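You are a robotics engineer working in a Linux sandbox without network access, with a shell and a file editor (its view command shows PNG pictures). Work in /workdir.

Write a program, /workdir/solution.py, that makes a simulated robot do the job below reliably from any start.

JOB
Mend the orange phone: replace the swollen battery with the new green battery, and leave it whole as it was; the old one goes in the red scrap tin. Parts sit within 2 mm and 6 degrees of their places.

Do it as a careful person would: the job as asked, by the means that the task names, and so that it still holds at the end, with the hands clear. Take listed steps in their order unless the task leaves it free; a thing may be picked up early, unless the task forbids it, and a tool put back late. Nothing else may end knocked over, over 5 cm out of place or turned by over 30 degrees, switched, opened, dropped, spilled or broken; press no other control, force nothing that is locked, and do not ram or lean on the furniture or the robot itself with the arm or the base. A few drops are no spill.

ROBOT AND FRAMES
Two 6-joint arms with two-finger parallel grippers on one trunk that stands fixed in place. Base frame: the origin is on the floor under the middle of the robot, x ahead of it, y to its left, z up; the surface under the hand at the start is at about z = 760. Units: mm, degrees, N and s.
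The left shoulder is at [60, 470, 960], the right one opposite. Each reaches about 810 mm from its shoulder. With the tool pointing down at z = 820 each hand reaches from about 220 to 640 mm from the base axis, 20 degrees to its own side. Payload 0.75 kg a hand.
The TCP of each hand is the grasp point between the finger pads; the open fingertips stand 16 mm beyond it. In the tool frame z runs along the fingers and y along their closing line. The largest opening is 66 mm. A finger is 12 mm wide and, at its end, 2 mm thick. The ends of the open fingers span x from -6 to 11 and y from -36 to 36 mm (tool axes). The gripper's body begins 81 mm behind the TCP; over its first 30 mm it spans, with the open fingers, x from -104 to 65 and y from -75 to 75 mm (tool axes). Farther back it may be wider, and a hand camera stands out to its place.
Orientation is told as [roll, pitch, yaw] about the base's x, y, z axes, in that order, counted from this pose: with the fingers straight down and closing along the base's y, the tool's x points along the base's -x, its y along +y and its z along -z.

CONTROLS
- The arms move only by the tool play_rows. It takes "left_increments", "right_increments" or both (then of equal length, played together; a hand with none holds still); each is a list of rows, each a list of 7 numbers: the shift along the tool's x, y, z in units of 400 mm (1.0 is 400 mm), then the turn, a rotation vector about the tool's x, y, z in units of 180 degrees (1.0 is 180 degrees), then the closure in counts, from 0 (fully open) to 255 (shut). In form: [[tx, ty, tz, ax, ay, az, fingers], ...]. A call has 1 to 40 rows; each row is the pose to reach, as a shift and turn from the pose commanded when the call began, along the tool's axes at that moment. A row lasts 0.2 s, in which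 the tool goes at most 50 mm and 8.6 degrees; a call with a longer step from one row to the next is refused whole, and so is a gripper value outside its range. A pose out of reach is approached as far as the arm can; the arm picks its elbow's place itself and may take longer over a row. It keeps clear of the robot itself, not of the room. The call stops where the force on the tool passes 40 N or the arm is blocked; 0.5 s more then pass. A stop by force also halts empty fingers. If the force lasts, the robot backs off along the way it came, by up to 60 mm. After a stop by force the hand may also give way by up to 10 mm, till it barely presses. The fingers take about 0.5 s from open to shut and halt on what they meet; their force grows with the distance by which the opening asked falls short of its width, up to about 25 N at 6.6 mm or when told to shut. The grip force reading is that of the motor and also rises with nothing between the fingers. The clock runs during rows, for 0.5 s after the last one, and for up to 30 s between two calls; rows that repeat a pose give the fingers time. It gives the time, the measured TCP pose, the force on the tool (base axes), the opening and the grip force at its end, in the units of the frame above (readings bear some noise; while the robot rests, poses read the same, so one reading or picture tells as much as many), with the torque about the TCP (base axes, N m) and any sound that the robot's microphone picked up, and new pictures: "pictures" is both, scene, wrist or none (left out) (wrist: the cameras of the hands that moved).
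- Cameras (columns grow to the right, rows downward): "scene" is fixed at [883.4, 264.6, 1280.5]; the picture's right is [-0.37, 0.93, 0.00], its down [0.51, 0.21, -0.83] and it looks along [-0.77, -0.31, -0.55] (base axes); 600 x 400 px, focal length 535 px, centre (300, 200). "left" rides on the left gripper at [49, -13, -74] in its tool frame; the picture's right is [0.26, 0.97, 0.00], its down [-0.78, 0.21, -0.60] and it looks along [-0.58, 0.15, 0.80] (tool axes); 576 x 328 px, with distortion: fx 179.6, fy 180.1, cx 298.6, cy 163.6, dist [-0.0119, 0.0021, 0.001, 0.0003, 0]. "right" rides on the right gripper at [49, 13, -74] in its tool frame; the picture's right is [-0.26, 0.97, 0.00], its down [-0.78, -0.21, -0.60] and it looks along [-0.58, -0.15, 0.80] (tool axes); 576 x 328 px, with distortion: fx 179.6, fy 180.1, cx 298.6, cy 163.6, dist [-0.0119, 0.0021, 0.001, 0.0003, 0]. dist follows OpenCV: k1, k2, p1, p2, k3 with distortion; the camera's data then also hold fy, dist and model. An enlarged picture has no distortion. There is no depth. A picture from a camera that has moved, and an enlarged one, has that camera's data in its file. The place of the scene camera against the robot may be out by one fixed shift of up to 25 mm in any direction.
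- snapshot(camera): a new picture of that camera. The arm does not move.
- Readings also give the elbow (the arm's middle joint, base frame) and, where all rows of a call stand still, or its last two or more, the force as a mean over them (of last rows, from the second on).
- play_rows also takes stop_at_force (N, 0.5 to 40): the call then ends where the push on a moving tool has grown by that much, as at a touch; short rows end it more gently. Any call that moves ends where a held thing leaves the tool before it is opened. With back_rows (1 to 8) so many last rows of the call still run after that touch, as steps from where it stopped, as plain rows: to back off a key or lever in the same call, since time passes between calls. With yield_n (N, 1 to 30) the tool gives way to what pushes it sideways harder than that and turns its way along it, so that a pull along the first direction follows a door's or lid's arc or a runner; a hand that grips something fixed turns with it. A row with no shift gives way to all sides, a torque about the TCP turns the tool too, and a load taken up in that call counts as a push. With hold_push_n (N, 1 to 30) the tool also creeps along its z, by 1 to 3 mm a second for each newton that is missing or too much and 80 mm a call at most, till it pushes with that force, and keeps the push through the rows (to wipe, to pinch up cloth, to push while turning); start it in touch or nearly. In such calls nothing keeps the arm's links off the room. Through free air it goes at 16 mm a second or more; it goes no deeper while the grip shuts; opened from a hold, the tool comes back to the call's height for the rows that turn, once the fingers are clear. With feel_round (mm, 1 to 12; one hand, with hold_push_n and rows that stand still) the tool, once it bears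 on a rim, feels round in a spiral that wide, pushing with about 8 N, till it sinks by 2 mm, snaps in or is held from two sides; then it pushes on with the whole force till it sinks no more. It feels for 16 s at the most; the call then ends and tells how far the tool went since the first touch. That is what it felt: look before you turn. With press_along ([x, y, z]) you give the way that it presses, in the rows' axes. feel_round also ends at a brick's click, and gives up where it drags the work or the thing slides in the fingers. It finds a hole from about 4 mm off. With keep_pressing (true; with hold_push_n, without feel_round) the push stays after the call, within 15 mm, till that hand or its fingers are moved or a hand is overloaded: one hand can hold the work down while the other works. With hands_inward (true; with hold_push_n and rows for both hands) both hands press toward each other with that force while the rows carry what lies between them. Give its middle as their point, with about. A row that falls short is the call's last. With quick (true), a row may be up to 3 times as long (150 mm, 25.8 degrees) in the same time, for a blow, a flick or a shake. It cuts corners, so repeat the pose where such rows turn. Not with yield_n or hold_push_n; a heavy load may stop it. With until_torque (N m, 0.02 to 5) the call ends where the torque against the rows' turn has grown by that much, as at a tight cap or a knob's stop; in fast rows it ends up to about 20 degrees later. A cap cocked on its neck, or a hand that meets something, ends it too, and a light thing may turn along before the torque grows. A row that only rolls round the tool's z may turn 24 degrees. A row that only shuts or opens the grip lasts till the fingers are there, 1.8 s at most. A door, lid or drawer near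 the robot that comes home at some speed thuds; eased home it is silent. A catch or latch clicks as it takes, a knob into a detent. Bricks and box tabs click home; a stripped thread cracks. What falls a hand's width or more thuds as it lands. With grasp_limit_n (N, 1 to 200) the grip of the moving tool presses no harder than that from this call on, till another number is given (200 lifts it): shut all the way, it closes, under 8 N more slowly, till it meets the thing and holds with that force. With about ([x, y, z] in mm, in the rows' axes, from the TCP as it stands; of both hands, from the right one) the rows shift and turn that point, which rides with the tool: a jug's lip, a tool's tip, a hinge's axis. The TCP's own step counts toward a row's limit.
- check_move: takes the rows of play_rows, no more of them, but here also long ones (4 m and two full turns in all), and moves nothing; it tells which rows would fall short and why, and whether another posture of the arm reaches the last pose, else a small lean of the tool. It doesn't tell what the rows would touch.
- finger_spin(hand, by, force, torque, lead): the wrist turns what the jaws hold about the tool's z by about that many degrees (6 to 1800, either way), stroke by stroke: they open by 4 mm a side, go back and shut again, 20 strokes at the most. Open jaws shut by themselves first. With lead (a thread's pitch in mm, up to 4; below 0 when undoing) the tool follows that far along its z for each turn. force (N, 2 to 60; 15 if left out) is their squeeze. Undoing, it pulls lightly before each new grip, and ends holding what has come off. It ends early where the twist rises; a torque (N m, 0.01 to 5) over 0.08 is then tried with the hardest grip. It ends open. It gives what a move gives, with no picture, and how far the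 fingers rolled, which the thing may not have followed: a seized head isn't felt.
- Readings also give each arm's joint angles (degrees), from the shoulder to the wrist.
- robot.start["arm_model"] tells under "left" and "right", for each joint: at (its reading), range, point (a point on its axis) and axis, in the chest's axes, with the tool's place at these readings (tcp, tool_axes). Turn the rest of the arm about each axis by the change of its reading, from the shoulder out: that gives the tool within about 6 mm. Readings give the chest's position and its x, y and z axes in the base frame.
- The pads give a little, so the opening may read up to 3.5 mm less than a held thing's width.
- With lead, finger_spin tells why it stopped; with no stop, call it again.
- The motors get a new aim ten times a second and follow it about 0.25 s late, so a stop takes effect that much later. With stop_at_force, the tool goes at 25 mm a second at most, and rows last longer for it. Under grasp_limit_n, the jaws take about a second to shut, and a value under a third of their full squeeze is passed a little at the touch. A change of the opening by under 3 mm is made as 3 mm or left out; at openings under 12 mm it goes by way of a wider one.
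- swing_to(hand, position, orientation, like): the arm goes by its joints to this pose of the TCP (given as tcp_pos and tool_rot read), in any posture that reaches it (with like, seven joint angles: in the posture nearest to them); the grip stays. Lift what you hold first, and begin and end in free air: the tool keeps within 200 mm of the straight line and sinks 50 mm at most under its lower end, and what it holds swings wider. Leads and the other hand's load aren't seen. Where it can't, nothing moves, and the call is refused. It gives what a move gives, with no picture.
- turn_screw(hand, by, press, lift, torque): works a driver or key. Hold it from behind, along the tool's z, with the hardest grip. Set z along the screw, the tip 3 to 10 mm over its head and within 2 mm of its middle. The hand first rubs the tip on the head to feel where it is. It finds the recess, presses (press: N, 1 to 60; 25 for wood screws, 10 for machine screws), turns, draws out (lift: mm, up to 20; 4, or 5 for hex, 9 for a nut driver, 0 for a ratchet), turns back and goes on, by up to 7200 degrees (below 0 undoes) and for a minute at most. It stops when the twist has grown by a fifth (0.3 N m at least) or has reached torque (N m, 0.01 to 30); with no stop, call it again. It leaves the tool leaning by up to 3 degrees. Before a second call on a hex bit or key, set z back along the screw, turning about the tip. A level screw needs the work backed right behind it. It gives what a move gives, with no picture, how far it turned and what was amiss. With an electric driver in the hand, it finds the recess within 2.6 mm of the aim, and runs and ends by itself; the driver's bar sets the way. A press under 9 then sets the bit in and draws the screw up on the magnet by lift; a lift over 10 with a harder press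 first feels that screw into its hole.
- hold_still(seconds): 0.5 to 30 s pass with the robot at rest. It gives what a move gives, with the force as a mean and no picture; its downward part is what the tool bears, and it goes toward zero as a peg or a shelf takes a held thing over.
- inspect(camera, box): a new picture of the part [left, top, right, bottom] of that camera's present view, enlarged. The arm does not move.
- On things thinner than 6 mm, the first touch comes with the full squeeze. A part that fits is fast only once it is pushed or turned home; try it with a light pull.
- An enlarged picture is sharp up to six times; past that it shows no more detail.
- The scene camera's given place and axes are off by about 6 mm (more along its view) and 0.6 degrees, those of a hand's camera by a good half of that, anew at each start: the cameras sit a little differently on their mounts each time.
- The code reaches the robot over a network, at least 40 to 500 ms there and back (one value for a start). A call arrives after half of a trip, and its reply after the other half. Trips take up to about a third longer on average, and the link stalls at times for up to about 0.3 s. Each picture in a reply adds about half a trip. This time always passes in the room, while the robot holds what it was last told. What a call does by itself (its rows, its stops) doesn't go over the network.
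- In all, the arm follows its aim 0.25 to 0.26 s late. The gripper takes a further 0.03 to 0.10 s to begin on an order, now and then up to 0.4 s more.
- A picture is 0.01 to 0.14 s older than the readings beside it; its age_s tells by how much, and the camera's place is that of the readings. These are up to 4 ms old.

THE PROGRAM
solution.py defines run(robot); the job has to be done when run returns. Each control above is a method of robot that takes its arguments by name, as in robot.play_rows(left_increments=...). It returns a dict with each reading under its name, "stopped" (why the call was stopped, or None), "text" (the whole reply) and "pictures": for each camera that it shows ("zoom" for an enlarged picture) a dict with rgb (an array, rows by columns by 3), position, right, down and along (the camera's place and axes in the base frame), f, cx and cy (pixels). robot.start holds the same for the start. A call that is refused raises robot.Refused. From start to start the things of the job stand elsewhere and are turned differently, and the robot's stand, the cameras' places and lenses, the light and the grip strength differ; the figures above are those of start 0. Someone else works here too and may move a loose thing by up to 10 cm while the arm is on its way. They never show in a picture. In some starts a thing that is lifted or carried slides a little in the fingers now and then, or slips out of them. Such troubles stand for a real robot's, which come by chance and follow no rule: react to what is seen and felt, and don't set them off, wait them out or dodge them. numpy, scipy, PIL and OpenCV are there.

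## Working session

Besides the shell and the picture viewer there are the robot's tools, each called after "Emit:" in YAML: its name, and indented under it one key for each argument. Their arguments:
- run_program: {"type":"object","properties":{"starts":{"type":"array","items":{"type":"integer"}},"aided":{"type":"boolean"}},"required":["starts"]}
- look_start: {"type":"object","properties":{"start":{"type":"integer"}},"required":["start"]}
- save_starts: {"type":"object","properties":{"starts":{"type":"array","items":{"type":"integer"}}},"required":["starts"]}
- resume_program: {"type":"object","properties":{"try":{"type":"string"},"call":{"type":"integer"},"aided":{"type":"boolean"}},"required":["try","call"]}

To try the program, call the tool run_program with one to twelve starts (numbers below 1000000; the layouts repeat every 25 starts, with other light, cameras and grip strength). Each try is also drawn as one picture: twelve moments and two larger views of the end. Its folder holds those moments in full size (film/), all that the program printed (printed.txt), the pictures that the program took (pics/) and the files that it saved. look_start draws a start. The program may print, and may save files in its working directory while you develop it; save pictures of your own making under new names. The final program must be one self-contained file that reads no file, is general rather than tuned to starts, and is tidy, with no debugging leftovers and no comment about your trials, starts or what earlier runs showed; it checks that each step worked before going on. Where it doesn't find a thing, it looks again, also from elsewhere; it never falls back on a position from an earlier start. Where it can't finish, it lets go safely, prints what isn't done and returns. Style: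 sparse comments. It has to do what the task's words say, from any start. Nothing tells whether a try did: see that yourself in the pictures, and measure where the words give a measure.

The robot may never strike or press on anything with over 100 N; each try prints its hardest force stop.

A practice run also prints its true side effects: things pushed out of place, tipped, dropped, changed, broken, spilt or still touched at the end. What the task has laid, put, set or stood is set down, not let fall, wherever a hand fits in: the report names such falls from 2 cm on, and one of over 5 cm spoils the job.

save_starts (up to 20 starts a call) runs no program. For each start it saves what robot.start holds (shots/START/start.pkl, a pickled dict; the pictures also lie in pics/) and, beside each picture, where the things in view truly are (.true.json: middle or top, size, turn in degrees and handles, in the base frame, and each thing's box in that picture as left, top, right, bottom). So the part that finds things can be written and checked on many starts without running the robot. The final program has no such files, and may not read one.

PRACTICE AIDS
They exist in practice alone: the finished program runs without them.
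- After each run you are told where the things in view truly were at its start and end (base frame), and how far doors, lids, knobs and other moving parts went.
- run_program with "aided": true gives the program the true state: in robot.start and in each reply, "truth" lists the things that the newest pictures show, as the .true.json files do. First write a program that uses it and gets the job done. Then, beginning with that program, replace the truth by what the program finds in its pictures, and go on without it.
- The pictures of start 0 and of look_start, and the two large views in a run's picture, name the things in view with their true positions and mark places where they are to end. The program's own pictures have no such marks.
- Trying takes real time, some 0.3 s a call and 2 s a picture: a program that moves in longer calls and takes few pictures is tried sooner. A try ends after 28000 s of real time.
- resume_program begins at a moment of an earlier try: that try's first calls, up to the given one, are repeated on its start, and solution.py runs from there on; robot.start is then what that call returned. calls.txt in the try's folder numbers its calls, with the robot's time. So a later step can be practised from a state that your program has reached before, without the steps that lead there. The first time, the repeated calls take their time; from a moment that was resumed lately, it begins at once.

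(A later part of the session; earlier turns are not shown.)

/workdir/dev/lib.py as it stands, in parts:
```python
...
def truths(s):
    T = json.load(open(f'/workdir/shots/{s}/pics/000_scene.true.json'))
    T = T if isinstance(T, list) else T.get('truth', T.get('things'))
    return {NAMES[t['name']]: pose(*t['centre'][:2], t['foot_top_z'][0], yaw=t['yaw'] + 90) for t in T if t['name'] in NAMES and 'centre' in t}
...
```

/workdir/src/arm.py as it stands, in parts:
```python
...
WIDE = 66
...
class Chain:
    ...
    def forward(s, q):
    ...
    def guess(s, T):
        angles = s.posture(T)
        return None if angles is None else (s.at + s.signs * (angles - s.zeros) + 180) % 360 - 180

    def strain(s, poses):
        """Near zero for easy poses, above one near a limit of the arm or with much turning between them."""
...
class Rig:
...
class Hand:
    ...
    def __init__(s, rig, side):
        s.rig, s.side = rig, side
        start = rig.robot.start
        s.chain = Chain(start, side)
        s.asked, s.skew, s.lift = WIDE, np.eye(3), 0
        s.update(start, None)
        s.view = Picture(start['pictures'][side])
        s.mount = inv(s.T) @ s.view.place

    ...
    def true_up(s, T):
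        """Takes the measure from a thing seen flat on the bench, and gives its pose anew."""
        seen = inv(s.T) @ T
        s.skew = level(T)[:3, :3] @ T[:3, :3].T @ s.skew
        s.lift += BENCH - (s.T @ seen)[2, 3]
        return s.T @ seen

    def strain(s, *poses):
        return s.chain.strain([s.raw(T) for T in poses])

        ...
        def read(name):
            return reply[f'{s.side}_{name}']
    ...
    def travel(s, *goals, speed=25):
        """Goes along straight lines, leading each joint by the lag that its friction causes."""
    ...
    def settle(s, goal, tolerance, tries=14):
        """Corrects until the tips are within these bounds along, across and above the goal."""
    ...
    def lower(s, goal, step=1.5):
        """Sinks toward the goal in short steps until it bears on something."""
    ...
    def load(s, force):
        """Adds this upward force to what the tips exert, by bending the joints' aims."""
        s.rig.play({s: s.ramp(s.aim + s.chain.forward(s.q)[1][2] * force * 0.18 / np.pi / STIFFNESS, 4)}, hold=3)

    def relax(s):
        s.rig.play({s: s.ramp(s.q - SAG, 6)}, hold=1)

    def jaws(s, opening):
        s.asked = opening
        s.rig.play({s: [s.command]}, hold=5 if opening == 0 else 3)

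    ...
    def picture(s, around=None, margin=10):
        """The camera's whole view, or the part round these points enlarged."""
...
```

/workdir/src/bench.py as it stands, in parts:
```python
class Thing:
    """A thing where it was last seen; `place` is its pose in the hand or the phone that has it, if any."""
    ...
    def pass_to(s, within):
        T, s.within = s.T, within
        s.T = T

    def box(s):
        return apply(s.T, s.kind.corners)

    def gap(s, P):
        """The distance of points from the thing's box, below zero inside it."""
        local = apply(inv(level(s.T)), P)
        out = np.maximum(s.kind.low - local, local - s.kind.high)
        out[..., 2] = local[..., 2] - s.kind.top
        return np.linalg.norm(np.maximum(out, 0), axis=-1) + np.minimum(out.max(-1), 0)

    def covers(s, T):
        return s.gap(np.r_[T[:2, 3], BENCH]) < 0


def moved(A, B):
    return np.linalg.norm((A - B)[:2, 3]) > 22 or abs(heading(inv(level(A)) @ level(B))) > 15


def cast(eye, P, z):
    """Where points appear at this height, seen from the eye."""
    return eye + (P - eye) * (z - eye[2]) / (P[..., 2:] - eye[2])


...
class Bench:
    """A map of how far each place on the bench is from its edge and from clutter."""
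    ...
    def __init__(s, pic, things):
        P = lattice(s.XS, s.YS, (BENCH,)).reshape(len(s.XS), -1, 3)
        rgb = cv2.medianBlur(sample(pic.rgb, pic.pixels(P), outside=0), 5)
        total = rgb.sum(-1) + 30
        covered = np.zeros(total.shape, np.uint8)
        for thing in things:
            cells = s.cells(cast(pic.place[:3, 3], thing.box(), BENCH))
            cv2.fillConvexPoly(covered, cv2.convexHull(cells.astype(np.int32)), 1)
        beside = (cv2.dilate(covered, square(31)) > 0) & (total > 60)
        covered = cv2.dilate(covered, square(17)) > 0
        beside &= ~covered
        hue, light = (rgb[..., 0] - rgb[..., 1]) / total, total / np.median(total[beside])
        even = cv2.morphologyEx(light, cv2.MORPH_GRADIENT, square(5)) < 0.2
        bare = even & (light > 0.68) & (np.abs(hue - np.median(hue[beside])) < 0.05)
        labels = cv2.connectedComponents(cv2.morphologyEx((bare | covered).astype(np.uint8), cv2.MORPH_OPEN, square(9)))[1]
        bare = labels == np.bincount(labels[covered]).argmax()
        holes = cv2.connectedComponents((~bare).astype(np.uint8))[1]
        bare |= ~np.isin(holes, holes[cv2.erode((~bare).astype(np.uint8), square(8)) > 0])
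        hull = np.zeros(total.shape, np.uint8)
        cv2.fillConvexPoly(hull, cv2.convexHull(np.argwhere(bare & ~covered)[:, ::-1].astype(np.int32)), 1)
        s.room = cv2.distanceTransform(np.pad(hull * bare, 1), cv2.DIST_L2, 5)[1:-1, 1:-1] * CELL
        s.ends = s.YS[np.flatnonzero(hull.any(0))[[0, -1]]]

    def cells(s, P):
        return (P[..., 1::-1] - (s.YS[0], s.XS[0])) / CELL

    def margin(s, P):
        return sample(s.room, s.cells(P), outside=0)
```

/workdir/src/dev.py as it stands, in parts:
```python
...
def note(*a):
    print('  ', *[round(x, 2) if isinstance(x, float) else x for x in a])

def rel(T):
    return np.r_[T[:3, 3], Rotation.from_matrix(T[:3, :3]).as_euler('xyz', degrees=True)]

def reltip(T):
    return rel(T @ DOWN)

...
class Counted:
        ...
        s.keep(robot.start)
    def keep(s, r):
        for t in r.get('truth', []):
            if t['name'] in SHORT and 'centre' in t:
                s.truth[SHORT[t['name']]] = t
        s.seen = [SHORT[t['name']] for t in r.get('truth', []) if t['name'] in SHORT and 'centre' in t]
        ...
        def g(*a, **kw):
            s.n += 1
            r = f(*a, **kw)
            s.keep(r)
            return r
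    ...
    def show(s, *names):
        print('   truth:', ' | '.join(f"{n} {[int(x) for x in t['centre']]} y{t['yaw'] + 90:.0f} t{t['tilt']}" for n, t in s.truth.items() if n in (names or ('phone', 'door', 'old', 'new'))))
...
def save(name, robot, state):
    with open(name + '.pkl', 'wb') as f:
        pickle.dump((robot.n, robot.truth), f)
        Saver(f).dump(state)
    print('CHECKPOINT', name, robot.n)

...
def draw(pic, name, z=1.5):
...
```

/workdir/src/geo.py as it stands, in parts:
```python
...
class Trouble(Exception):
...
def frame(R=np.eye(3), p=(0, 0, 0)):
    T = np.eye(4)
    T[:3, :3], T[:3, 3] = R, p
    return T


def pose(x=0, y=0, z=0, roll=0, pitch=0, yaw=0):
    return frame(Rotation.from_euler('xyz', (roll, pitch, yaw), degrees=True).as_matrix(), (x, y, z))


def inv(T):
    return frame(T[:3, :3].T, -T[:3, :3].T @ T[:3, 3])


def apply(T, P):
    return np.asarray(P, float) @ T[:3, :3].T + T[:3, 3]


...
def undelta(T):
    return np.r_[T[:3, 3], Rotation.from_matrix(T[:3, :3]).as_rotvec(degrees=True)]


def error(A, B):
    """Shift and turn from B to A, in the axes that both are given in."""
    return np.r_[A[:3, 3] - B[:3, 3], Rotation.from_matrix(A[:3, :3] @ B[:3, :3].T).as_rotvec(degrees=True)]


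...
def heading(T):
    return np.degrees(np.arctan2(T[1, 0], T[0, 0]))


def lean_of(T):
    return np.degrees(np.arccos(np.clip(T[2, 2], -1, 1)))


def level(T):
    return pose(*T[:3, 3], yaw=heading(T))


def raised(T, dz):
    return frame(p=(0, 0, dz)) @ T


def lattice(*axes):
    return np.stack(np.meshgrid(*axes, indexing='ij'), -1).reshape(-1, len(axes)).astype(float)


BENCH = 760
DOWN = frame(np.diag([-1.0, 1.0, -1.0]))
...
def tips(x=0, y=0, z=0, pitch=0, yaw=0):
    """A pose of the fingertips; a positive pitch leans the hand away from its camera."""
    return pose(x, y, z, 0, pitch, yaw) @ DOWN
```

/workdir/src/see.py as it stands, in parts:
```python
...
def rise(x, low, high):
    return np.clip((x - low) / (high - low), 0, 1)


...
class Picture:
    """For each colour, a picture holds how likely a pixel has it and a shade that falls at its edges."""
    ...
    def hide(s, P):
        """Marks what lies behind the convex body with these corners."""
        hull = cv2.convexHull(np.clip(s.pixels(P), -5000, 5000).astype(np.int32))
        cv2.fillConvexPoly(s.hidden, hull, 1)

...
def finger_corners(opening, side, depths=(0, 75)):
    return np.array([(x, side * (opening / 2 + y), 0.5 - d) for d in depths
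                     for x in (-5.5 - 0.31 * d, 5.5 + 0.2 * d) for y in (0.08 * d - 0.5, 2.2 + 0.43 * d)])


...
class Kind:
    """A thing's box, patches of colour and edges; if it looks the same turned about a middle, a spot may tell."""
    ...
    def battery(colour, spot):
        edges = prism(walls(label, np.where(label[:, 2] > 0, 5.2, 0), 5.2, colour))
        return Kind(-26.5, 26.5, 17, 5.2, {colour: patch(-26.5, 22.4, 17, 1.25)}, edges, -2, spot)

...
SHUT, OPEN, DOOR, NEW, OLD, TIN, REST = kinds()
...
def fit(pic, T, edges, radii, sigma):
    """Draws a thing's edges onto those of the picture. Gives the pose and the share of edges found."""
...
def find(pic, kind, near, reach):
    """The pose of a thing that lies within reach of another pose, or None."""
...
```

View /workdir/pics/m.png

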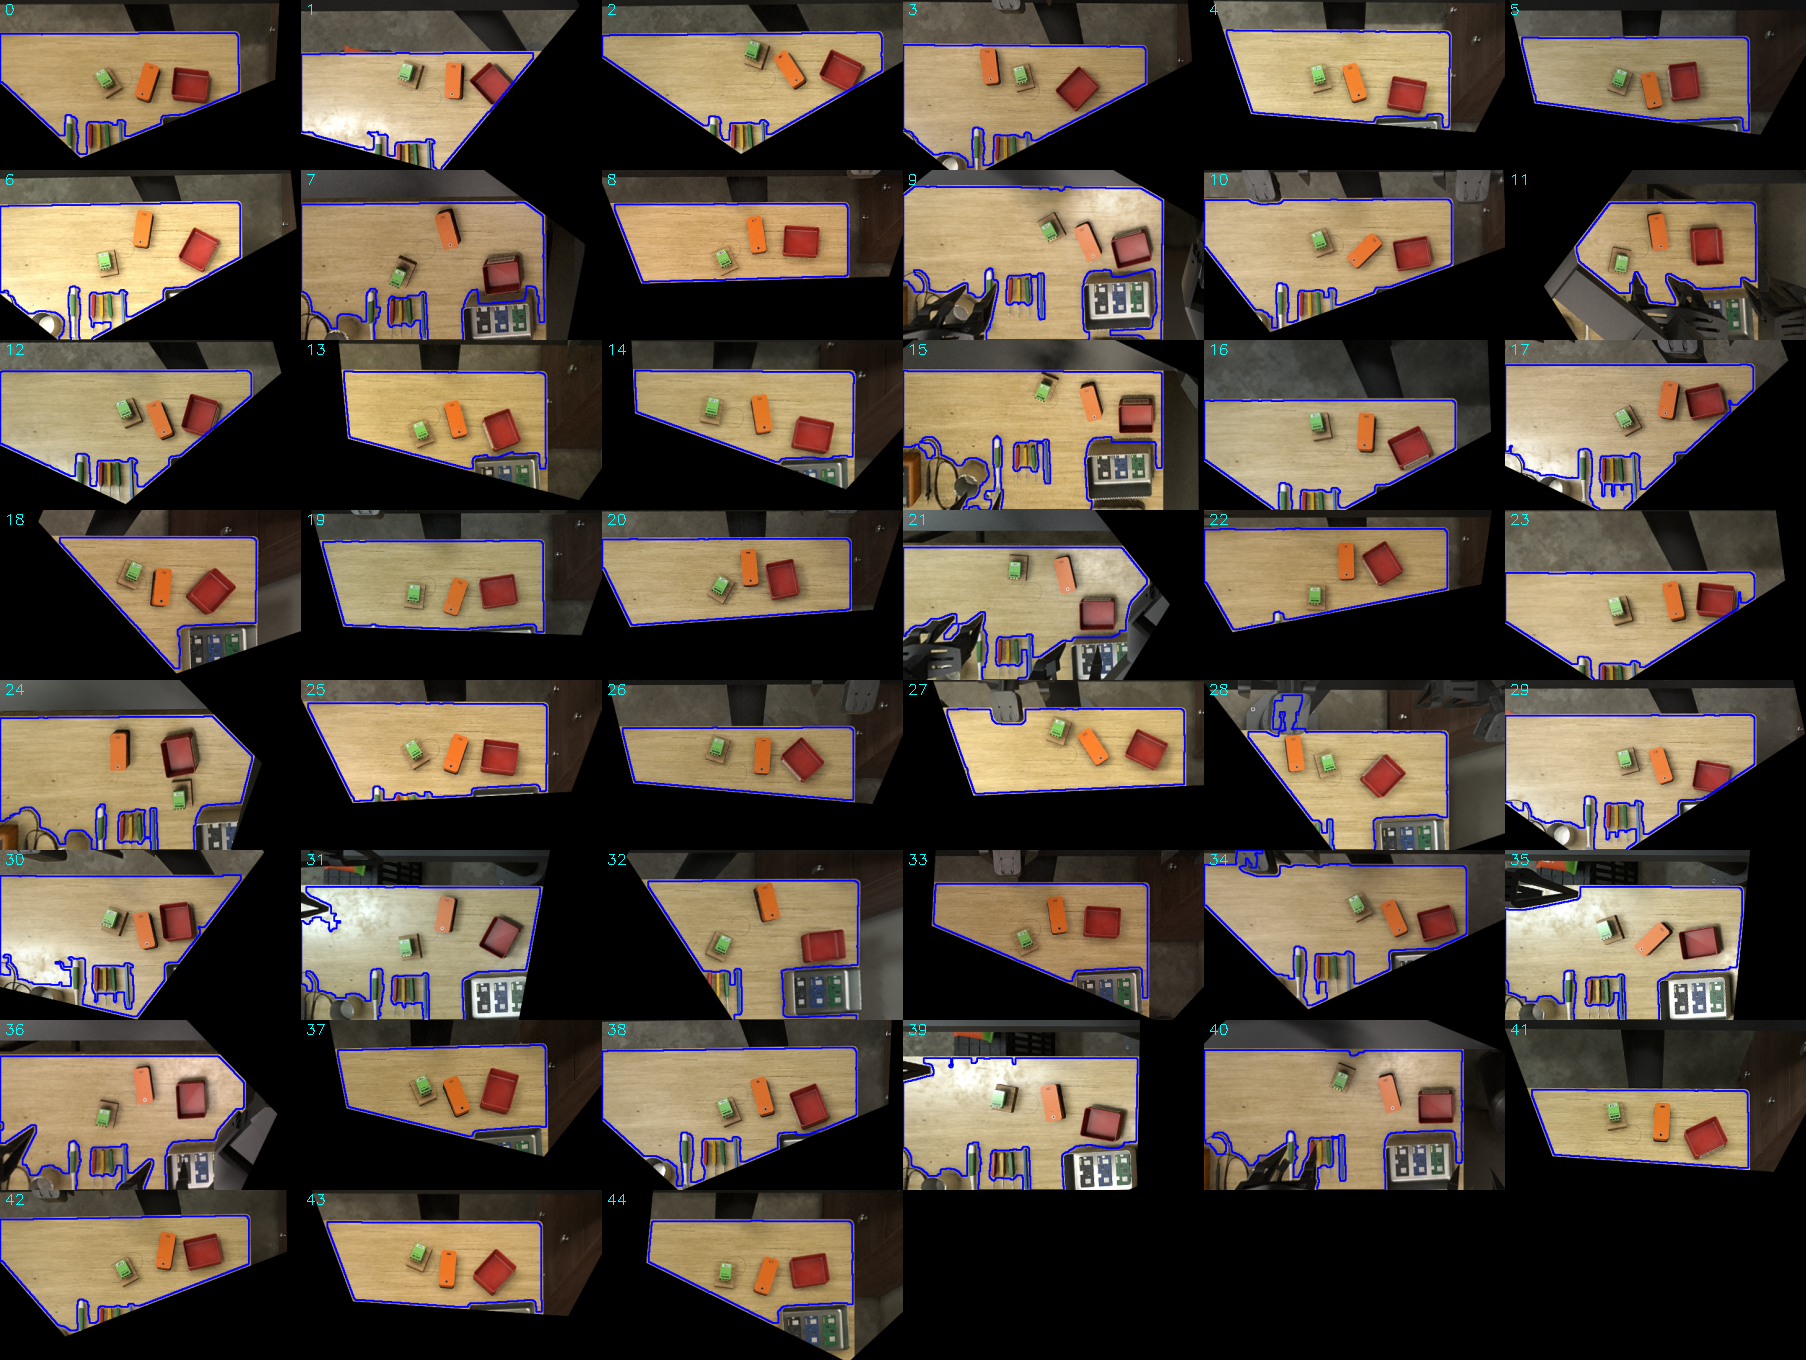

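```bash
cd /workdir && cat > src/plan.py <<'E'


HOLD = tips(30, 0, 3.5, 32)
BAY = pose(-10, 0, 6.5)
PLAY = 11


def grips(places, height, pitches, yaws):
    """Poses of the fingertips on a thing, each with a cost that grows along the lists."""
    return [(0.5 * i + 0.1 * j + 0.3 * k, tips(u, 0, height + 5 * abs(math.sin(math.radians(p))), p, yaw))
            for i, u in enumerate(places) for j, p in enumerate(pitches) for k, yaw in enumerate(yaws)]


def crowding(gap, least, ample):
    return np.where(gap < least, np.inf, 3 * rise(gap, ample, least) ** 2)


def cheapest(options, what):
    best = min(options, key=lambda option: option[0], default=(np.inf,))
    if best[0] == np.inf:
        raise Trouble('found no ' + what)
    return best


class Site:
    """The things on the bench, and the choice of places, hands and grips for them."""

    def __init__(s, hands):
        s.hands, s.bench = hands, None
        on_battery = grips((0,), 1, (10, 0, 20, -10, 30, -20), (0, 180))
        s.phone = Thing('phone', SHUT, grips=grips((0, 14), 2.5, (0, 10, -10, 20, 30, -20), (0, 180)))
        s.door = Thing('door', DOOR, grips=grips((-8,), 0.7, (10, 20, 0, 30, -10), (180, 0)),
                       seat=pose(z=9), pull=tips(-8, 0, 1.2, 21, 180))
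        s.old = Thing('swollen battery', OLD, grips=on_battery, seat=BAY, pull=tips(-2, 0, 1.8, 18, 180))
        s.new = Thing('new battery', NEW, BENCH + REST.top, on_battery, BAY, s.old.pull)
        s.tin, s.rest = Thing('tin', TIN), Thing('battery rest', REST)
        s.things = [s.phone, s.new, s.tin, s.door, s.old, s.rest]
        for part in (s.door, s.old):
            s.latch(part)

    def latch(s, part):
        part.within, part.place, part.misses = s.phone, part.seat, 0
        s.phone.kind = SHUT if s.door.within is s.phone else OPEN

    def unlatch(s, part, hand, place):
        part.within, part.place, s.phone.kind = hand, place, OPEN

    def lying(s, but=None):
        return [thing for thing in s.things if thing.within is None and thing is not but]

    def held(s, hand):
        return next((thing for thing in s.things if thing.within is hand), None)

    def places(s, thing, headings, centre=(400, 20), span=(140, 300)):
        """Level poses on the bench that are free for a thing, each with a cost for being cramped."""
        middles = lattice(*(c + np.arange(-r, r + 1, 10) for c, r in zip(centre, span)), (BENCH,))
        found = []
        for yaw in headings:
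            R = pose(yaw=yaw)[:3, :3]
            P = middles[:, None] + thing.kind.sole @ R.T
            cost = crowding(s.bench.margin(P).min(1), 12, 50)
            for other in s.lying(but=thing):
                cost += crowding(other.gap(P).min(1), 10, 45)
            found += [(c, frame(R, p)) for c, p in zip(cost, middles) if c < np.inf]
        return found

    def hindrance(s, thing, T, grip):
        """The cost of other things being near the open fingers."""
        fingers = [finger_corners(thing.kind.width + PLAY, side, (0, 8, 16, 24, 32)) for side in (-1, 1)]
        P = apply(T @ grip, np.vstack(fingers))
        return sum(3 * rise(other.gap(P).min(), 12, 0) ** 2 for other in s.lying(but=thing) if not other.covers(T))

    def route(s, thing, start, goals):
        """The best way to bring a thing to one of the goals: its cost, the hand, the grip and the goal."""
        best = np.inf, None, None, None
        ways = [(cost + hand.strain(start @ grip, goal @ grip), hand, grip, goal)
                for hand in s.hands for cost, grip in thing.grips for goal in goals]
        for cost, hand, grip, goal in sorted(ways, key=lambda way: way[0]):
            if cost >= best[0]:
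                break
            cost += s.hindrance(thing, start, grip) + s.hindrance(thing, goal, grip)
            best = min(best, (cost, hand, grip, goal), key=lambda way: way[0])
        return best

    def stopover(s, thing, goals):
        """A place to change hands or grips on the way to the goals."""
        places = sorted(s.places(thing, range(0, 360, 30), span=(140, 120)), key=lambda place: place[0] + place[1][0, 3] / 100)
        return cheapest(((cost + s.route(thing, thing.T, [T])[0] + s.route(thing, T, goals)[0], T) for cost, T in places[:600:3]),
                        f'way to carry the {thing.name}')[1]

    def roles(s, T):
        """The cost of opening the phone at this pose, the hand that holds it down and the hand that pulls."""
        return min(((holder.strain(T @ HOLD) + max(worker.strain(T @ part.seat @ part.pull) for part in (s.door, s.old)), holder, worker)
                    for holder, worker in (s.hands, s.hands[::-1])), key=lambda roles: roles[0])

    def in_tin(s):
        return [level(s.tin.T) @ pose(z=4, yaw=yaw) for yaw in range(0, 360, 30)]

    def workplace(s):
        """A pose of the phone that both hands reach well, near to the tin and the new battery."""
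        def onward(T):
            worker, pull = s.roles(T)[2], s.old.pull
            to_tin = min(worker.strain(T @ BAY @ pull, goal @ pull) for goal in s.in_tin())
            return min(to_tin, 3) + min(s.route(s.new, s.new.T, [T @ BAY])[0], 3) + min(s.route(s.phone, s.phone.T, [T])[0], 5)

        headings = [side + turn for side in (-90, 90) for turn in range(-40, 41, 10)]
        places = [(cost + s.roles(T)[0] + s.hindrance(s.phone, T, HOLD), T) for cost, T in s.places(s.phone, headings, (360, 0), (100, 100))
                  if s.roles(T)[0] < np.inf]
        places = sorted(places, key=lambda place: place[0])[:240:3]
        return cheapest(((cost + onward(T), T) for cost, T in places), 'place on the bench that both hands reach')[1]

    def aside(s, thing):
        """A free place near the hand for what it holds."""
        hand, T = thing.within, thing.T
        grip = inv(thing.place)
        places = s.places(thing, heading(T) + np.arange(-90, 91, 30))
        return cheapest(((cost + 2 * hand.strain(P @ grip) + np.linalg.norm((P - T)[:2, 3]) / 150 + (1 - P[:3, 0] @ T[:3, 0]) / 2, P)
                         for cost, P in places), f'free place for the {thing.name}')[1]

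    def near(s, thing, home):
        """The free place nearest to where a thing lay."""
        places = s.places(thing, [heading(home)], home[:2, 3], (100, 100))
        return cheapest(((cost + np.linalg.norm((T - home)[:2, 3]) / 4, T) for cost, T in places), f'free place for the {thing.name}')[1]

    def parking(s, hand, eye):
        """A pose to the hand's own side in which the arm hides the work least from the scene camera."""
        targets = np.vstack([lattice((300, 400, 500), (-100, 0, 100), (BENCH,))] + [thing.T[:3, 3] for thing in s.lying()])
        rays = (targets - eye) / np.linalg.norm(targets - eye, axis=1)[:, None]
        side = 1 if hand.side == 'left' else -1
        options = []
        for x, y, z in lattice((230, 300, 370, 440), (220, 280, 340), (960, 1060)):
            T = tips(x, side * y, z)
            if hand.strain(T) < np.inf:
                joints = np.vstack([hand.chain.forward(hand.chain.guess(T))[2], T[:3, 3]])
                links = np.linspace(joints[1:-1], joints[2:], 6).reshape(-1, 1, 3)
                hidden = rise(np.linalg.norm(np.cross(links - eye, rays), axis=-1).min(0), 130, 40).sum()
                outside = max(y + 70 - abs(s.bench.ends[side > 0]), 0)
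                options.append((hidden + outside / 10 + np.linalg.norm((x - 300, y - 280, z - 960)) / 200, T))
        return cheapest(options, 'place to park')[1]
E
cat > src/job.py <<'E'


CARRY = BENCH + 36
LOOK = 45
ATTEMPTS = 7


class Job:
    def __init__(s, robot):
        s.robot, s.rig = robot, Rig(robot)
        s.hands = s.rig.hands
        s.site = site = Site(s.hands)
        s.phone, s.door, s.old, s.new, s.tin = site.phone, site.door, site.old, site.new, site.tin
        s.scene = Picture(robot.start['pictures']['scene'])
        s.shift, s.home = np.zeros(3), None

    # Seeing

    def survey(s, fresh=False):
        """Checks the places of the loose things with the scene camera; the hands look for what it misses."""
        s.scene = Picture(s.robot.snapshot(camera='scene')['pictures']['scene'])
        s.scene.place[:3, 3] += s.shift
        for thing in s.site.lying(but=s.site.rest):
            if thing is s.old and not thing.misses:
                continue
            T = find(s.scene, thing.kind, thing.T, 330 if thing.misses else 130)
            note('scene', thing.name, s.scene.found, None if T is None else rel(T), 'known', rel(thing.T))  #DEV
            if thing.misses > (T is not None):
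                s.hunt(thing)
            elif T is not None and (fresh or thing.misses or moved(T, thing.T)):
                thing.T = pose(*cast(s.scene.place[:3, 3], T[:3, 3], thing.T[2, 3]), yaw=heading(T))
        if s.new.within is None and s.new.T[2, 3] > BENCH + REST.top - 4:
            s.site.rest.T = raised(level(s.new.T), BENCH - s.new.T[2, 3])

    def hunt(s, thing):
        stands = sorted(lattice((280, 380), (-200, -70, 70, 200)), key=lambda p: np.linalg.norm(p + (60, 0) - thing.T[:2, 3]))
        for x, y in stands:
            hand = s.hands[int(y < 0)]
            s.fly(hand, tips(x, y, BENCH + 110))
            pic = s.view(hand)
            s.park(hand)
            for z in (thing.T[2, 3], BENCH):
                T = find(pic, thing.kind, pose(x + 60, y, z, yaw=heading(thing.T)), 180)
                note('hunt', thing.name, x, y, pic.found)  #DEV
                if T is not None:
                    thing.T, thing.misses = T, 0
                    return
        raise Trouble(f'the {thing.name} is not to be seen')

    def view(s, hand, around=None, part=None):
        """A picture in which the part that the hand holds is measured anew and then left out."""
        part = part or s.site.held(hand)
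        pic = hand.picture(around if around is None or part is None else np.vstack([around, part.box()]))
        if part:
            T, share = fit(pic, part.T, part.kind.edges, (8, 4, 3, 2), (20, 20, 20, 10, 10, 10))
            seen(s, hand, pic, part, T, share, 'held')  #DEV
            if share > 0.5:
                part.T = T
            pic.hide(part.box())
        return pic

    def look(s, hand, thing, wide=False, part=None):
        T, tilt = thing.T, 15 if wide else 1
        if wide:
            pic = s.view(hand, part=part)
            T = find(pic, thing.kind, T, 130)
            seen(s, hand, pic, thing, T, pic.found, 'wide')  #DEV
        if T is not None and thing.kind.edges:
            pic = s.view(hand, apply(T, thing.kind.corners), part)
            T, share = fit(pic, T, thing.kind.edges, (10, 6, 3, 2), (50, 50, 50, tilt, tilt, 20))
            seen(s, hand, pic, thing, T, share, 'zoom')  #DEV
            T = T if share > 0.45 else None
        if T is None:
            thing.misses += 1
            raise Trouble(f'the {thing.name} is not where it was')
        if wide and thing is s.phone and lean_of(T) < 10 and abs(T[2, 3] - BENCH) < 18:
            T = hand.true_up(T)
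            note(hand.side, 'skew', rel(frame(hand.skew))[3:], 'lift', hand.lift)  #DEV
        thing.T, thing.misses = T, 0

    def approach(s, hand, thing, go):
        """Goes to where a thing should be and looks, until it is there."""
        for _ in range(3):
            expected = thing.T
            go()
            s.look(hand, thing, wide=True)
            if not moved(thing.T, expected):
                return
        raise Trouble(f'the {thing.name} does not stay put')

    # Moving

    def fly(s, hand, goal):
        way = [raised(T, BENCH + 70 - T[2, 3]) for T in (hand.T, goal) if T[2, 3] < BENCH + 62]
        hand.travel(*way, goal)

    def park(s, hand):
        goal = s.site.parking(hand, s.scene.place[:3, 3])
        if np.linalg.norm((goal - hand.T)[:3, 3]) > 30:
            hand.asked = WIDE
            s.fly(hand, goal)

    def take(s, hand, thing, grip):
        sight = s.phone if thing is s.door and thing.within is s.phone else thing
        planned, hand.asked = thing.T, thing.kind.width + PLAY
        s.approach(hand, sight, lambda: s.fly(hand, raised(thing.T @ grip, LOOK)))
        if moved(thing.T, planned):
            raise Trouble(f'the {thing.name} lies elsewhere')
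        above = thing.kind.top + 6 - grip[2, 3]
        hand.travel(thing.T @ raised(grip, above + 4))
        hand.settle(thing.T @ raised(grip, above), (2, 2, 3))
        s.look(hand, sight)
        for _ in range(3):
            hand.settle(thing.T @ grip, (1, 1, 0.7))
            s.look(hand, sight)
            off = np.abs(error(inv(thing.T) @ hand.T, grip))
            if np.all(off < (2, 2, 1.2, 3, 4, 3)):
                break
        if np.any(off[:3] > (5, 4, 2.5)):
            raise Trouble(f'the fingers do not get to the {thing.name}')
        hand.jaws(0)
        if not hand.grips(thing.kind):
            raise Trouble(f'the fingers missed the {thing.name}')
        s.look(hand, sight)

    def release(s, hand):
        if hand.asked == 0:
            hand.relax()
            hand.jaws(min(hand.opening + PLAY, WIDE))
        thing = s.site.held(hand)
        if thing:
            thing.pass_to(None)
        if hand.T[2, 3] < BENCH + 45:
            hand.travel(raised(hand.T, BENCH + 55 - hand.T[2, 3]))

    def carry(s, thing, goal):
        """Brings a held thing over a goal, just high enough to clear all that lies on the bench."""
        hand = thing.within
        for T, speed in ((thing.T, 8), (goal, 15)):
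            hand.travel(raised(T, CARRY - T[2, 3]) @ inv(thing.place), speed=speed)
            if not hand.grips(thing.kind):
                raise Trouble(f'the {thing.name} has slipped')

    def lay(s, thing, goal):
        hand = thing.within
        s.view(hand, thing.box())
        hand.travel(raised(goal, 9) @ inv(thing.place), speed=10)
        hand.lower(raised(goal, -12) @ inv(thing.place))
        s.release(hand)
        thing.T = goal
        s.look(hand, thing, wide=True)

    def put(s, thing, goal):
        s.carry(thing, goal)
        s.lay(thing, goal)

    def fetch(s, thing, goals):
        """Takes a thing with a hand and a grip that get it to one of the goals, by way of the bench if need be."""
        if s.site.route(thing, thing.T, goals)[0] == np.inf:
            stop = s.site.stopover(thing, goals)
            hand = s.fetch(thing, [stop])
            s.put(thing, stop)
            s.park(hand)
        cost, hand, grip, _ = cheapest([s.site.route(thing, thing.T, goals)], f'grip for the {thing.name}')
        note('fetch', thing.name, hand.side, reltip(grip), cost)  #DEV
        s.take(hand, thing, grip)
        thing.pass_to(hand)
        return hand

    def pull_out(s, part):
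        """One hand holds the phone down while the other pulls a latched part off it."""
        if s.site.roles(s.phone.T)[0] + s.site.hindrance(s.phone, s.phone.T, HOLD) > 2.5 or s.home is None:
            s.shift_phone(s.site.workplace())
        _, holder, worker = cheapest([s.site.roles(s.phone.T)], 'way to reach the phone with both hands')
        s.take(holder, s.phone, HOLD)
        holder.load(-22)
        s.take(worker, part, part.pull)
        start, place, s.rig.heard = worker.T, inv(worker.T) @ part.T, ''
        try:
            worker.relax()
            for force in [5] + [1.5] * 14:
                worker.load(force)
                note('pull', worker.T[2, 3] - start[2, 3], worker.force, 'holder', holder.T[:3, 3], holder.force, s.rig.heard)  #DEV
                if 'pop' in s.rig.heard or worker.T[2, 3] > start[2, 3] + 10:
                    break
        finally:
            risen = worker.T[2, 3] > start[2, 3] + 10 and abs(worker.force[2]) < 6 and holder.grips(s.phone.kind)
            if 'pop' in s.rig.heard or risen:
                s.site.unlatch(part, worker, place)
        if part.within is s.phone:
            raise Trouble(f'the {part.name} did not come loose')
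        worker.travel(raised(start, 22), speed=5)
        s.release(holder)
        s.park(holder)

    def shift_phone(s, goal):
        note('phone to', rel(goal))  #DEV
        hand = s.fetch(s.phone, [goal])
        if s.home is None:
            s.home = level(s.phone.T)
        s.put(s.phone, goal)
        s.park(hand)

    def misfit(s, part):
        """How far a part is from its seat, against what a snap needs."""
        off = undelta(inv(s.phone.T @ part.seat) @ part.T)
        note('misfit', off)  #DEV
        return (np.abs(off) / (1.3, 1.0, 2.0, 5, 4, 2.5)).max()

    def press(s, hand, part, steps):
        s.rig.heard = ''
        try:
            hand.lower(raised(hand.T, -2), 1.2)
            for _ in range(steps):
                if 'snap' in s.rig.heard:
                    break
                hand.load(-3)
                note('press', hand.T[:3, 3], hand.force, s.rig.heard)  #DEV
        finally:
            if 'snap' in s.rig.heard:
                s.site.latch(part)
        hand.relax()

    def seat(s, part):
        def aim(back, up):
            return s.phone.T @ pose(-back * (part is s.door), 0, up) @ part.seat @ inv(part.place)

        hand = s.fetch(part, [s.phone.T @ part.seat])
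        s.approach(hand, s.phone, lambda: s.carry(part, s.phone.T @ pose(-12) @ part.seat))
        hand.travel(aim(4, 14), speed=10)
        hand.settle(aim(3, 9), (1.5, 1.5, 2))
        for attempt in range(5):
            s.look(hand, s.phone)
            hand.settle(aim(1.5, 4), (0.6, 0.6, 1))
            s.look(hand, s.phone)
            hand.lower(aim(0.6, -3), 1.2)
            s.look(hand, s.phone)
            if s.misfit(part) < 1 + 0.2 * attempt:
                s.press(hand, part, 7)
                break
        s.release(hand)
        if part.within is None:
            s.look(hand, s.phone, part=part)
            if s.misfit(part) > 2:
                raise Trouble(f'the {part.name} is not in its seat')
            top = part.T @ tips(part.kind.middle - 2, 0, part.kind.top) @ frame((inv(part.T) @ hand.T @ DOWN)[:3, :3])
            top = frame(hand.T[:3, :3], top[:3, 3])
            hand.jaws(0)
            hand.travel(raised(top, 8), speed=10)
            hand.settle(raised(top, 5), (2, 2, 2))
            hand.lower(raised(top, -5))
            s.press(hand, part, 9)
            hand.asked = WIDE
            s.release(hand)
        if part.within is None:
            raise Trouble(f'the {part.name} did not snap in')
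        s.look(hand, s.phone)

    def recover(s):
        """Leaves both hands empty and parked, and what they held on the bench."""
        for hand in s.hands:
            if hand.asked == 0:
                hand.relax()
        for hand in sorted(s.hands, key=lambda h: s.site.held(h) is not None):
            thing = s.site.held(hand)
            if thing:
                hand.jaws(0)
                if hand.grips(thing.kind):
                    s.put(thing, s.site.aside(thing))
                else:
                    thing.pass_to(None)
                    thing.T = pose(*thing.T[:2, 3], BENCH, yaw=heading(thing.T))
            s.release(hand)
            s.park(hand)

    # The steps

    def get_ready(s):
        """Finds the things, then lines up the hands' cameras with the fingers and the scene camera with the hands."""
        site = s.site
        for thing in (s.phone, s.new, s.tin):
            T = find(s.scene, thing.kind, thing.T, 330)
            if T is not None:
                thing.T, thing.misses = pose(*cast(s.scene.place[:3, 3], T[:3, 3], thing.T[2, 3]), yaw=heading(T)), 0
        site.rest.T = raised(s.new.T, -REST.top)
        site.bench = Bench(s.scene, site.lying())
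        start = s.scene
        for hand in s.hands:
            s.park(hand)
        for hand in s.hands:
            s.calibrate(hand)
            s.park(hand)
        s.survey()
        _, hand, grip, _ = cheapest([site.route(s.phone, s.phone.T, [s.phone.T])], 'way to reach the phone')
        s.approach(hand, s.phone, lambda: s.fly(hand, raised(s.phone.T @ grip, LOOK + 15)))
        s.park(hand)
        T = s.phone.T
        s.survey(fresh=True)
        shift = np.r_[(T - s.phone.T)[:2, 3], 0]
        note('shift', shift)  #DEV
        if np.linalg.norm(shift) > 60:
            raise Trouble('the cameras disagree about the phone')
        s.shift += shift
        site.bench.shift = s.shift
        s.survey(fresh=True)

    def calibrate(s, hand):
        ground = Thing('ground', Kind(-20, 70, 65, 0))
        stands = [(cost + hand.strain(T @ tips(z=90)) + np.linalg.norm((T - hand.T)[:2, 3]) / 300, T)
                  for cost, T in s.site.places(ground, (-30, 0, 30))]
        for cost, T in sorted(stands, key=lambda stand: stand[0])[:100:20] + [(0, pose(330, 0, BENCH))]:
            if cost < np.inf:
                s.fly(hand, T @ tips(z=90))
                if hand.calibrate():
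                    return
        raise Trouble(f'the {hand.side} camera does not make out its fingers')

    def open_phone(s):
        if s.door.within is s.phone:
            s.pull_out(s.door)
            s.put(s.door, s.site.aside(s.door))
        elif s.site.hindrance(s.door, s.door.T, tips()) or s.phone.gap(apply(s.door.T, DOOR.sole)).min() < 10:
            s.fetch(s.door, [level(s.door.T)])
            s.put(s.door, s.site.aside(s.door))

    def scrap_old(s):
        def goal():
            grip = inv(s.old.place)
            return cheapest(((hand.strain(hand.T, T @ grip), T) for T in s.site.in_tin()), 'way to the tin')[1]

        if s.old.within is s.phone:
            s.pull_out(s.old)
        else:
            s.fetch(s.old, s.site.in_tin())
        hand = s.old.within
        s.approach(hand, s.tin, lambda: s.carry(s.old, goal()))
        T = goal()
        s.put(s.old, T)
        if s.tin.gap(s.old.box() * (1, 1, 0) + (0, 0, BENCH)).max() > 0 or lean_of(s.old.T) > 15:
            raise Trouble('the swollen battery is not in the tin')
        s.old.pass_to(s.tin)

    def fit_new(s):
        if s.new.within is None:
            s.seat(s.new)

    def shut_phone(s):
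        if s.door.within is None:
            s.seat(s.door)

    def put_back(s):
        goal = s.site.near(s.phone, s.home)
        if moved(s.phone.T, goal):
            s.shift_phone(goal)

    def attempt(s, step):
        for k in range(ATTEMPTS):
            try:
                if k:
                    s.recover()
                if s.site.bench:
                    s.survey()
                step()
                for hand in s.hands:
                    s.park(hand)
                return True
            except (Trouble, s.robot.Refused) as trouble:
                print('Trouble:', trouble)
                troubled(s)  #DEV
        return False


def run(robot):
    robot = Counted(robot)  #DEV
    job = Job(robot)
    steps = [('find the things', job.get_ready), ('take off the door', job.open_phone),
             ('put the swollen battery in the tin', job.scrap_old), ('fit the new battery', job.fit_new),
             ('refit the door', job.shut_phone), ('put the phone back', job.put_back)]
    for k, (name, step) in enumerate(steps):
        begin(job, name)  #DEV
        if not job.attempt(step):
            job.recover()
            print('Not done:', ', '.join(name for name, _ in steps[k:]))
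            return
    print('Done.')
E
python3 - <<'E'
def sub(path, old, new, count=1):
    s=open(path).read()
    assert old in s, (path, old)
    open(path,'w').write(s.replace(old,new,count))
B='/workdir/src/bench.py'
sub(B,"        s.ends = s.YS[np.flatnonzero(hull.any(0))[[0, -1]]]\n","        s.ends = s.YS[np.flatnonzero(hull.any(0))[[0, -1]]]\n        s.shift = np.zeros(3)\n")
sub(B,"s.cells(P), outside=0)","s.cells(P - s.shift), outside=0)")
sub('/workdir/src/plan.py',"s.bench.ends[side > 0]","s.bench.ends[int(side > 0)]")
open('/workdir/src/dev.py','a').write('''

def seen(job, hand, pic, thing, T, share, what):
    n = job.robot.n
    key = {'swollen battery': 'old', 'new battery': 'new'}.get(thing.name, thing.name)
    if T is None:
        note(f'#{n}', hand.side, what, key, 'NOT FOUND', np.round(share, 2).tolist())
    else:
        note(f'#{n}', hand.side, what, key, 'at', rel(T), 'tip in it', reltip(inv(T) @ hand.T), np.round(share, 2).tolist())
    draw(pic, f'fit{n:03d}_{key}_{what}', 1.25)

def troubled(job):
    print(f'   at call {job.robot.n}', [(h.side, h.T[:3, 3], h.opening, h.force) for h in job.hands])
    if job.robot.truth: job.robot.show()

def begin(job, name):
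    print(f'== {name}  (call {job.robot.n}, t {job.robot.t})')
    if job.robot.truth: job.robot.show()
    save('step' + name.split()[0] + name.split()[-1], job.robot, job)
''')
sub('/workdir/src/dev.py',"    def keep(s, r):\n","    def keep(s, r):\n        s.t = r.get('time_s', 0)\n")
E
cat > mk.sh <<'E'
cat src/geo.py src/see.py src/arm.py src/bench.py src/plan.py src/dev.py src/job.py $(for a in "$@"; do echo src/$a.py; done) > solution.py
python3 -m py_compile solution.py
E
sh mk.sh
cat > /tmp/p.py <<'E'
import os; os.environ['SRC']='geo see arm bench plan dev'
exec(open('/workdir/dev/lib.py').read())
import time
from multiprocessing import Pool
class Fake:
    def __init__(s,st): s.start=st
def one(k):
    st=start(k); tr=truths(k); t=time.time()
    rig=Rig(Fake(st)); site=Site(rig.hands)
    pic=Picture(st['pictures']['scene'])
    for th in (site.phone,site.new,site.tin):
        T=find(pic,th.kind,th.T,330); th.T=pose(*cast(pic.place[:3,3],T[:3,3],th.T[2,3]),yaw=heading(T))
    site.rest.T=raised(site.new.T,-16)
    site.bench=Bench(pic,site.lying())
    sh=np.r_[(tr['phone']-site.phone.T)[:2,3],0]; site.bench.shift=sh
    for th in site.lying(): th.T=frame(p=sh)@th.T
    out=f'{k:2d} '
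    try:
        W=site.workplace()
        c,ho,wo=site.roles(W)
        r=site.route(site.phone,site.phone.T,[W]); n=site.route(site.new,site.new.T,[W@BAY])
        f=lambda r:'NONE' if r[1] is None else f'{r[1].side[0]} {reltip(r[2])[[0,4,5]]} {r[0]:.1f}'
        out+=f'W {rel(W)[[0,1,5]]} edge {site.bench.margin(apply(W,SHUT.sole)[None]).min():.0f} gap {min(o.gap(apply(W,SHUT.sole)).min() for o in site.lying(site.phone)):.0f} roles {c:.2f} hold {ho.side[0]} | phone {f(r)} | new {f(n)}'
        home=site.phone.T; site.phone.T=W
        wo.reading=W@site.door.seat@site.door.pull; site.unlatch(site.door,wo,inv(site.door.pull))
        D=site.aside(site.door); site.door.within=None; site.door.T=D
        out+=f' | door {rel(D)[[0,1,5]]} {f(site.route(site.door,D,[W@site.door.seat]))} | tin {min(wo.strain(W@BAY@site.old.pull,g@site.old.pull) for g in site.in_tin()):.1f}'
        site.latch(site.door)
        out+=f' home {np.linalg.norm((site.near(site.phone,home)-home)[:2,3]):.0f} park {[site.parking(h,pic.place[:3,3])[:3,3].astype(int).tolist() for h in rig.hands]}'
    except Trouble as e: out+=str(e)
    return out+f' {time.time()-t:.0f}s'
cv2.setNumThreads(1)
with Pool(2) as p: print('\n'.join(p.map(one,range(int(sys.argv[1])))))
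E
python3 /tmp/p.py 25
```

```text
 0 W [330.  20. -90.] edge 50 gap 39 roles 0.44 hold r | phone l [0. 0. 0.] 0.1 | new r [ 0. 10.  0.] 1.0 | door [420.  40. -90.] l [ -8.  20. 180.] 0.3 | tin 0.2 home 0 park [[300, 220, 960], [300, -280, 960]] 3s
 1 W [ 450.   30. -110.] edge 65 gap 35 roles 0.36 hold r | phone l [  0. -10.   0.] 0.8 | new r [ 0. 30.  0.] 1.1 | door [ 370.   20. -110.] l [ -8.  10. 180.] 0.5 | tin 0.1 home 0 park [[230, 220, 960], [300, -280, 960]] 3s
 2 W [440.  80. -90.] edge 72 gap 41 roles 0.41 hold r | phone l [0. 0. 0.] 0.3 | new l [0. 0. 0.] 0.1 | door [ 350.  160. -120.] l [ -8.  10. 180.] 0.1 | tin 0.1 home 0 park [[300, 280, 960], [300, -280, 960]] 3s
 3 W [350.  60. -90.] edge 19 gap 18 roles 0.26 hold r | phone r [ 0. 20.  0.] 0.7 | new r [ 0. 10.  0.] 1.5 | door [380. 240. -90.] l [ -8.  10. 180.] 0.3 | tin 0.1 home 0 park [[300, 220, 960], [300, -280, 960]] 2s
 4 W [320.  50. -90.] edge 43 gap 50 roles 0.33 hold r | phone l [0. 0. 0.] 0.4 | new r [ 0. 10.  0.] 0.9 | door [410.  50. -90.] l [ -8.  20. 180.] 0.3 | tin 0.1 home 0 park [[300, 220, 960], [300, -280, 960]] 3s
 5 W [ 320.  -10. -100.] edge 28 gap 27 roles 0.66 hold r | phone l [  0. -10.   0.] 0.7 | new r [  0.   0. 180.] 0.5 | door [ 340.  240. -160.] l [ -8.  20. 180.] 0.2 | tin 0.1 home 0 park [[300, 220, 960], [300, -280, 960]] 3s
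 6 W [340.  10. -90.] edge 59 gap 46 roles 0.45 hold r | phone l [0. 0. 0.] 0.1 | new r [0. 0. 0.] 0.9 | door [430.  30. -90.] l [ -8.  20. 180.] 0.3 | tin 0.2 home 0 park [[300, 220, 960], [300, -280, 960]] 3s
 7 W [360.  40. -90.] edge 86 gap 76 roles 0.29 hold r | phone l [0. 0. 0.] 0.2 | new r [ 0. 10.  0.] 0.8 | door [450.  50. -90.] l [ -8.  20. 180.] 0.3 | tin 0.1 home 0 park [[370, 220, 1060], [300, -280, 960]] 4s
 8 W [330.  30. -90.] edge 50 gap 41 roles 0.39 hold r | phone l [0. 0. 0.] 0.1 | new r [0. 0. 0.] 1.4 | door [420.  50. -90.] l [ -8.  20. 180.] 0.3 | tin 0.2 home 0 park [[300, 220, 960], [300, -280, 960]] 3s
 9 W [310. -80. -50.] edge 46 gap 37 roles 0.85 hold r | phone l [  0. -10.   0.] 0.6 | new r [  0. -10.   0.] 0.5 | door [300. 140. -80.] l [ -8. -10.   0.] 0.9 | tin 0.9 home 0 park [[370, 280, 1060], [300, -280, 960]] 3s
10 W [330.  50. -90.] edge 53 gap 45 roles 0.32 hold r | phone l [0. 0. 0.] 0.0 | new r [ 0. 10.  0.] 0.8 | door [420.  60. -90.] l [ -8.  20. 180.] 0.3 | tin 0.1 home 0 park [[300, 280, 960], [300, -280, 960]] 3s
11 W [330.  20. -90.] edge 54 gap 57 roles 0.44 hold r | phone l [0. 0. 0.] 0.1 | new r [ 0. 10.  0.] 0.6 | door [420.  30. -90.] l [ -8.  20. 180.] 0.3 | tin 0.2 home 0 park [[300, 280, 960], [440, -220, 1060]] 3s
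12 W [320.  60. -90.] edge 42 gap 35 roles 0.30 hold r | phone l [0. 0. 0.] 0.2 | new r [ 0. 10.  0.] 1.4 | door [440.  60.   0.] l [-8.  0.  0.] 0.7 | tin 0.1 home 0 park [[300, 280, 960], [300, -280, 960]] 2s
13 W [ 340.  -10. -100.] edge 51 gap 52 roles 0.52 hold r | phone l [0. 0. 0.] 0.4 | new r [0. 0. 0.] 1.5 | door [ 440.   40. -100.] l [ -8.  20. 180.] 0.2 | tin 0.1 home 0 park [[300, 220, 960], [300, -220, 960]] 3s
14 W [370.  40. -90.] edge 95 gap 49 roles 0.28 hold r | phone l [0. 0. 0.] 0.1 | new r [ 0. 20.  0.] 0.5 | door [340. 170. -90.] l [ -8.  20. 180.] 0.3 | tin 0.1 home 0 park [[300, 280, 960], [300, -220, 960]] 3s
15 W [410. 100. -90.] edge 44 gap 37 roles 0.36 hold r | phone l [0. 0. 0.] 0.1 | new l [ 0. 10.  0.] 0.0 | door [320. 130. -90.] l [ -8.  20. 180.] 0.2 | tin 0.1 home 0 park [[370, 280, 960], [300, -280, 960]] 3s
16 W [410.  40. -90.] edge 33 gap 37 roles 0.23 hold r | phone l [  0. -10.   0.] 0.3 | new r [ 0. 10.  0.] 1.8 | door [500.  40. -90.] l [ -8.  20. 180.] 0.5 | tin 0.1 home 0 park [[300, 280, 960], [300, -280, 960]] 2s
17 W [320.  30. -90.] edge 43 gap 48 roles 0.42 hold r | phone l [0. 0. 0.] 0.0 | new r [0. 0. 0.] 1.3 | door [410.  50. -90.] l [ -8.  20. 180.] 0.3 | tin 0.2 home 0 park [[300, 280, 960], [300, -280, 960]] 3s
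18 W [330.  90. -90.] edge 55 gap 45 roles 0.24 hold r | phone l [0. 0. 0.] 0.2 | new l [  0. -20.   0.] 0.7 | door [450.  30. -90.] l [ -8.  20. 180.] 0.3 | tin 0.1 home 0 park [[300, 280, 960], [300, -220, 960]] 3s
19 W [330.  50. -90.] edge 53 gap 46 roles 0.31 hold r | phone l [0. 0. 0.] 0.1 | new r [ 0. 10.  0.] 1.0 | door [420.  40. -90.] l [ -8.  20. 180.] 0.3 | tin 0.1 home 0 park [[300, 220, 960], [300, -280, 960]] 3s
20 W [310. -40. -90.] edge 31 gap 36 roles 1.02 hold r | phone l [  0. -10.   0.] 0.4 | new r [  0.  10. 180.] 0.3 | door [ 340.  240. -120.] l [ -8.  20. 180.] 0.4 | tin 0.3 home 0 park [[300, 280, 960], [300, -280, 960]] 3s
21 W [340.  60. -90.] edge 63 gap 45 roles 0.27 hold r | phone l [0. 0. 0.] 0.1 | new r [ 0. 20.  0.] 0.6 | door [430.  30. -90.] l [ -8.  20. 180.] 0.3 | tin 0.1 home 0 park [[440, 220, 1060], [300, -280, 960]] 3s
22 W [320. -30. -90.] edge 93 gap 43 roles 0.83 hold r | phone l [0. 0. 0.] 0.4 | new r [ 0. 10.  0.] 0.6 | door [ 290.  250. -150.] l [ -8.  20. 180.] 0.4 | tin 0.3 home 0 park [[300, 220, 960], [300, -280, 960]] 3s
23 W [420.  70. -90.] edge 43 gap 45 roles 0.25 hold r | phone l [0. 0. 0.] 0.2 | new NONE | door [510.  60. -90.] l [ -8.  20. 180.] 0.4 | tin 0.1 home 0 park [[300, 280, 960], [300, -280, 960]] 2s
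24 W [ 400.    0. -110.] edge 106 gap 50 roles 0.27 hold r | phone l [  0. -10.   0.] 0.9 | new l [  0. -10.   0.] 0.7 | door [ 310.    0. -110.] l [ -8.  20. 180.] 0.2 | tin 0.1 home 0 park [[440, 280, 960], [300, -280, 960]] 4s
```

```bash
cd /workdir && sed -i 's/\[:240:3\]/[:600:3]/; s/\[T @ BAY\])\[0\], 3)/[T @ BAY])[0], 4)/' src/plan.py && sh mk.sh && python3 /tmp/p.py 25 | cut -c1-150 | egrep '^ ?(3|5|9|16|20|23) '
```

```text
 3 W [350.  60. -90.] edge 19 gap 18 roles 0.26 hold r | phone r [ 0. 20.  0.] 0.7 | new r [ 0. 10.  0.] 1.5 | door [380. 240. -90.] l [ -8.  10. 180.
 5 W [ 320.  -10. -100.] edge 28 gap 27 roles 0.66 hold r | phone l [  0. -10.   0.] 0.7 | new r [  0.   0. 180.] 0.5 | door [ 340.  240. -160.] l [ -
 9 W [300. -70. -50.] edge 36 gap 38 roles 0.81 hold r | phone l [  0. -10.   0.] 0.4 | new l [  0. -10.   0.] 0.4 | door [300. 140. -80.] l [ -8. -10
16 W [410.  40. -90.] edge 33 gap 37 roles 0.23 hold r | phone l [  0. -10.   0.] 0.3 | new r [ 0. 10.  0.] 1.8 | door [500.  40. -90.] l [ -8.  20. 1
20 W [310. -40. -90.] edge 31 gap 36 roles 1.02 hold r | phone l [  0. -10.   0.] 0.4 | new r [  0.  10. 180.] 0.3 | door [ 340.  240. -120.] l [ -8. 
23 W [420.  70. -90.] edge 43 gap 45 roles 0.25 hold r | phone l [0. 0. 0.] 0.2 | new NONE | door [510.  60. -90.] l [ -8.  20. 180.] 0.4 | tin 0.1 ho
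```

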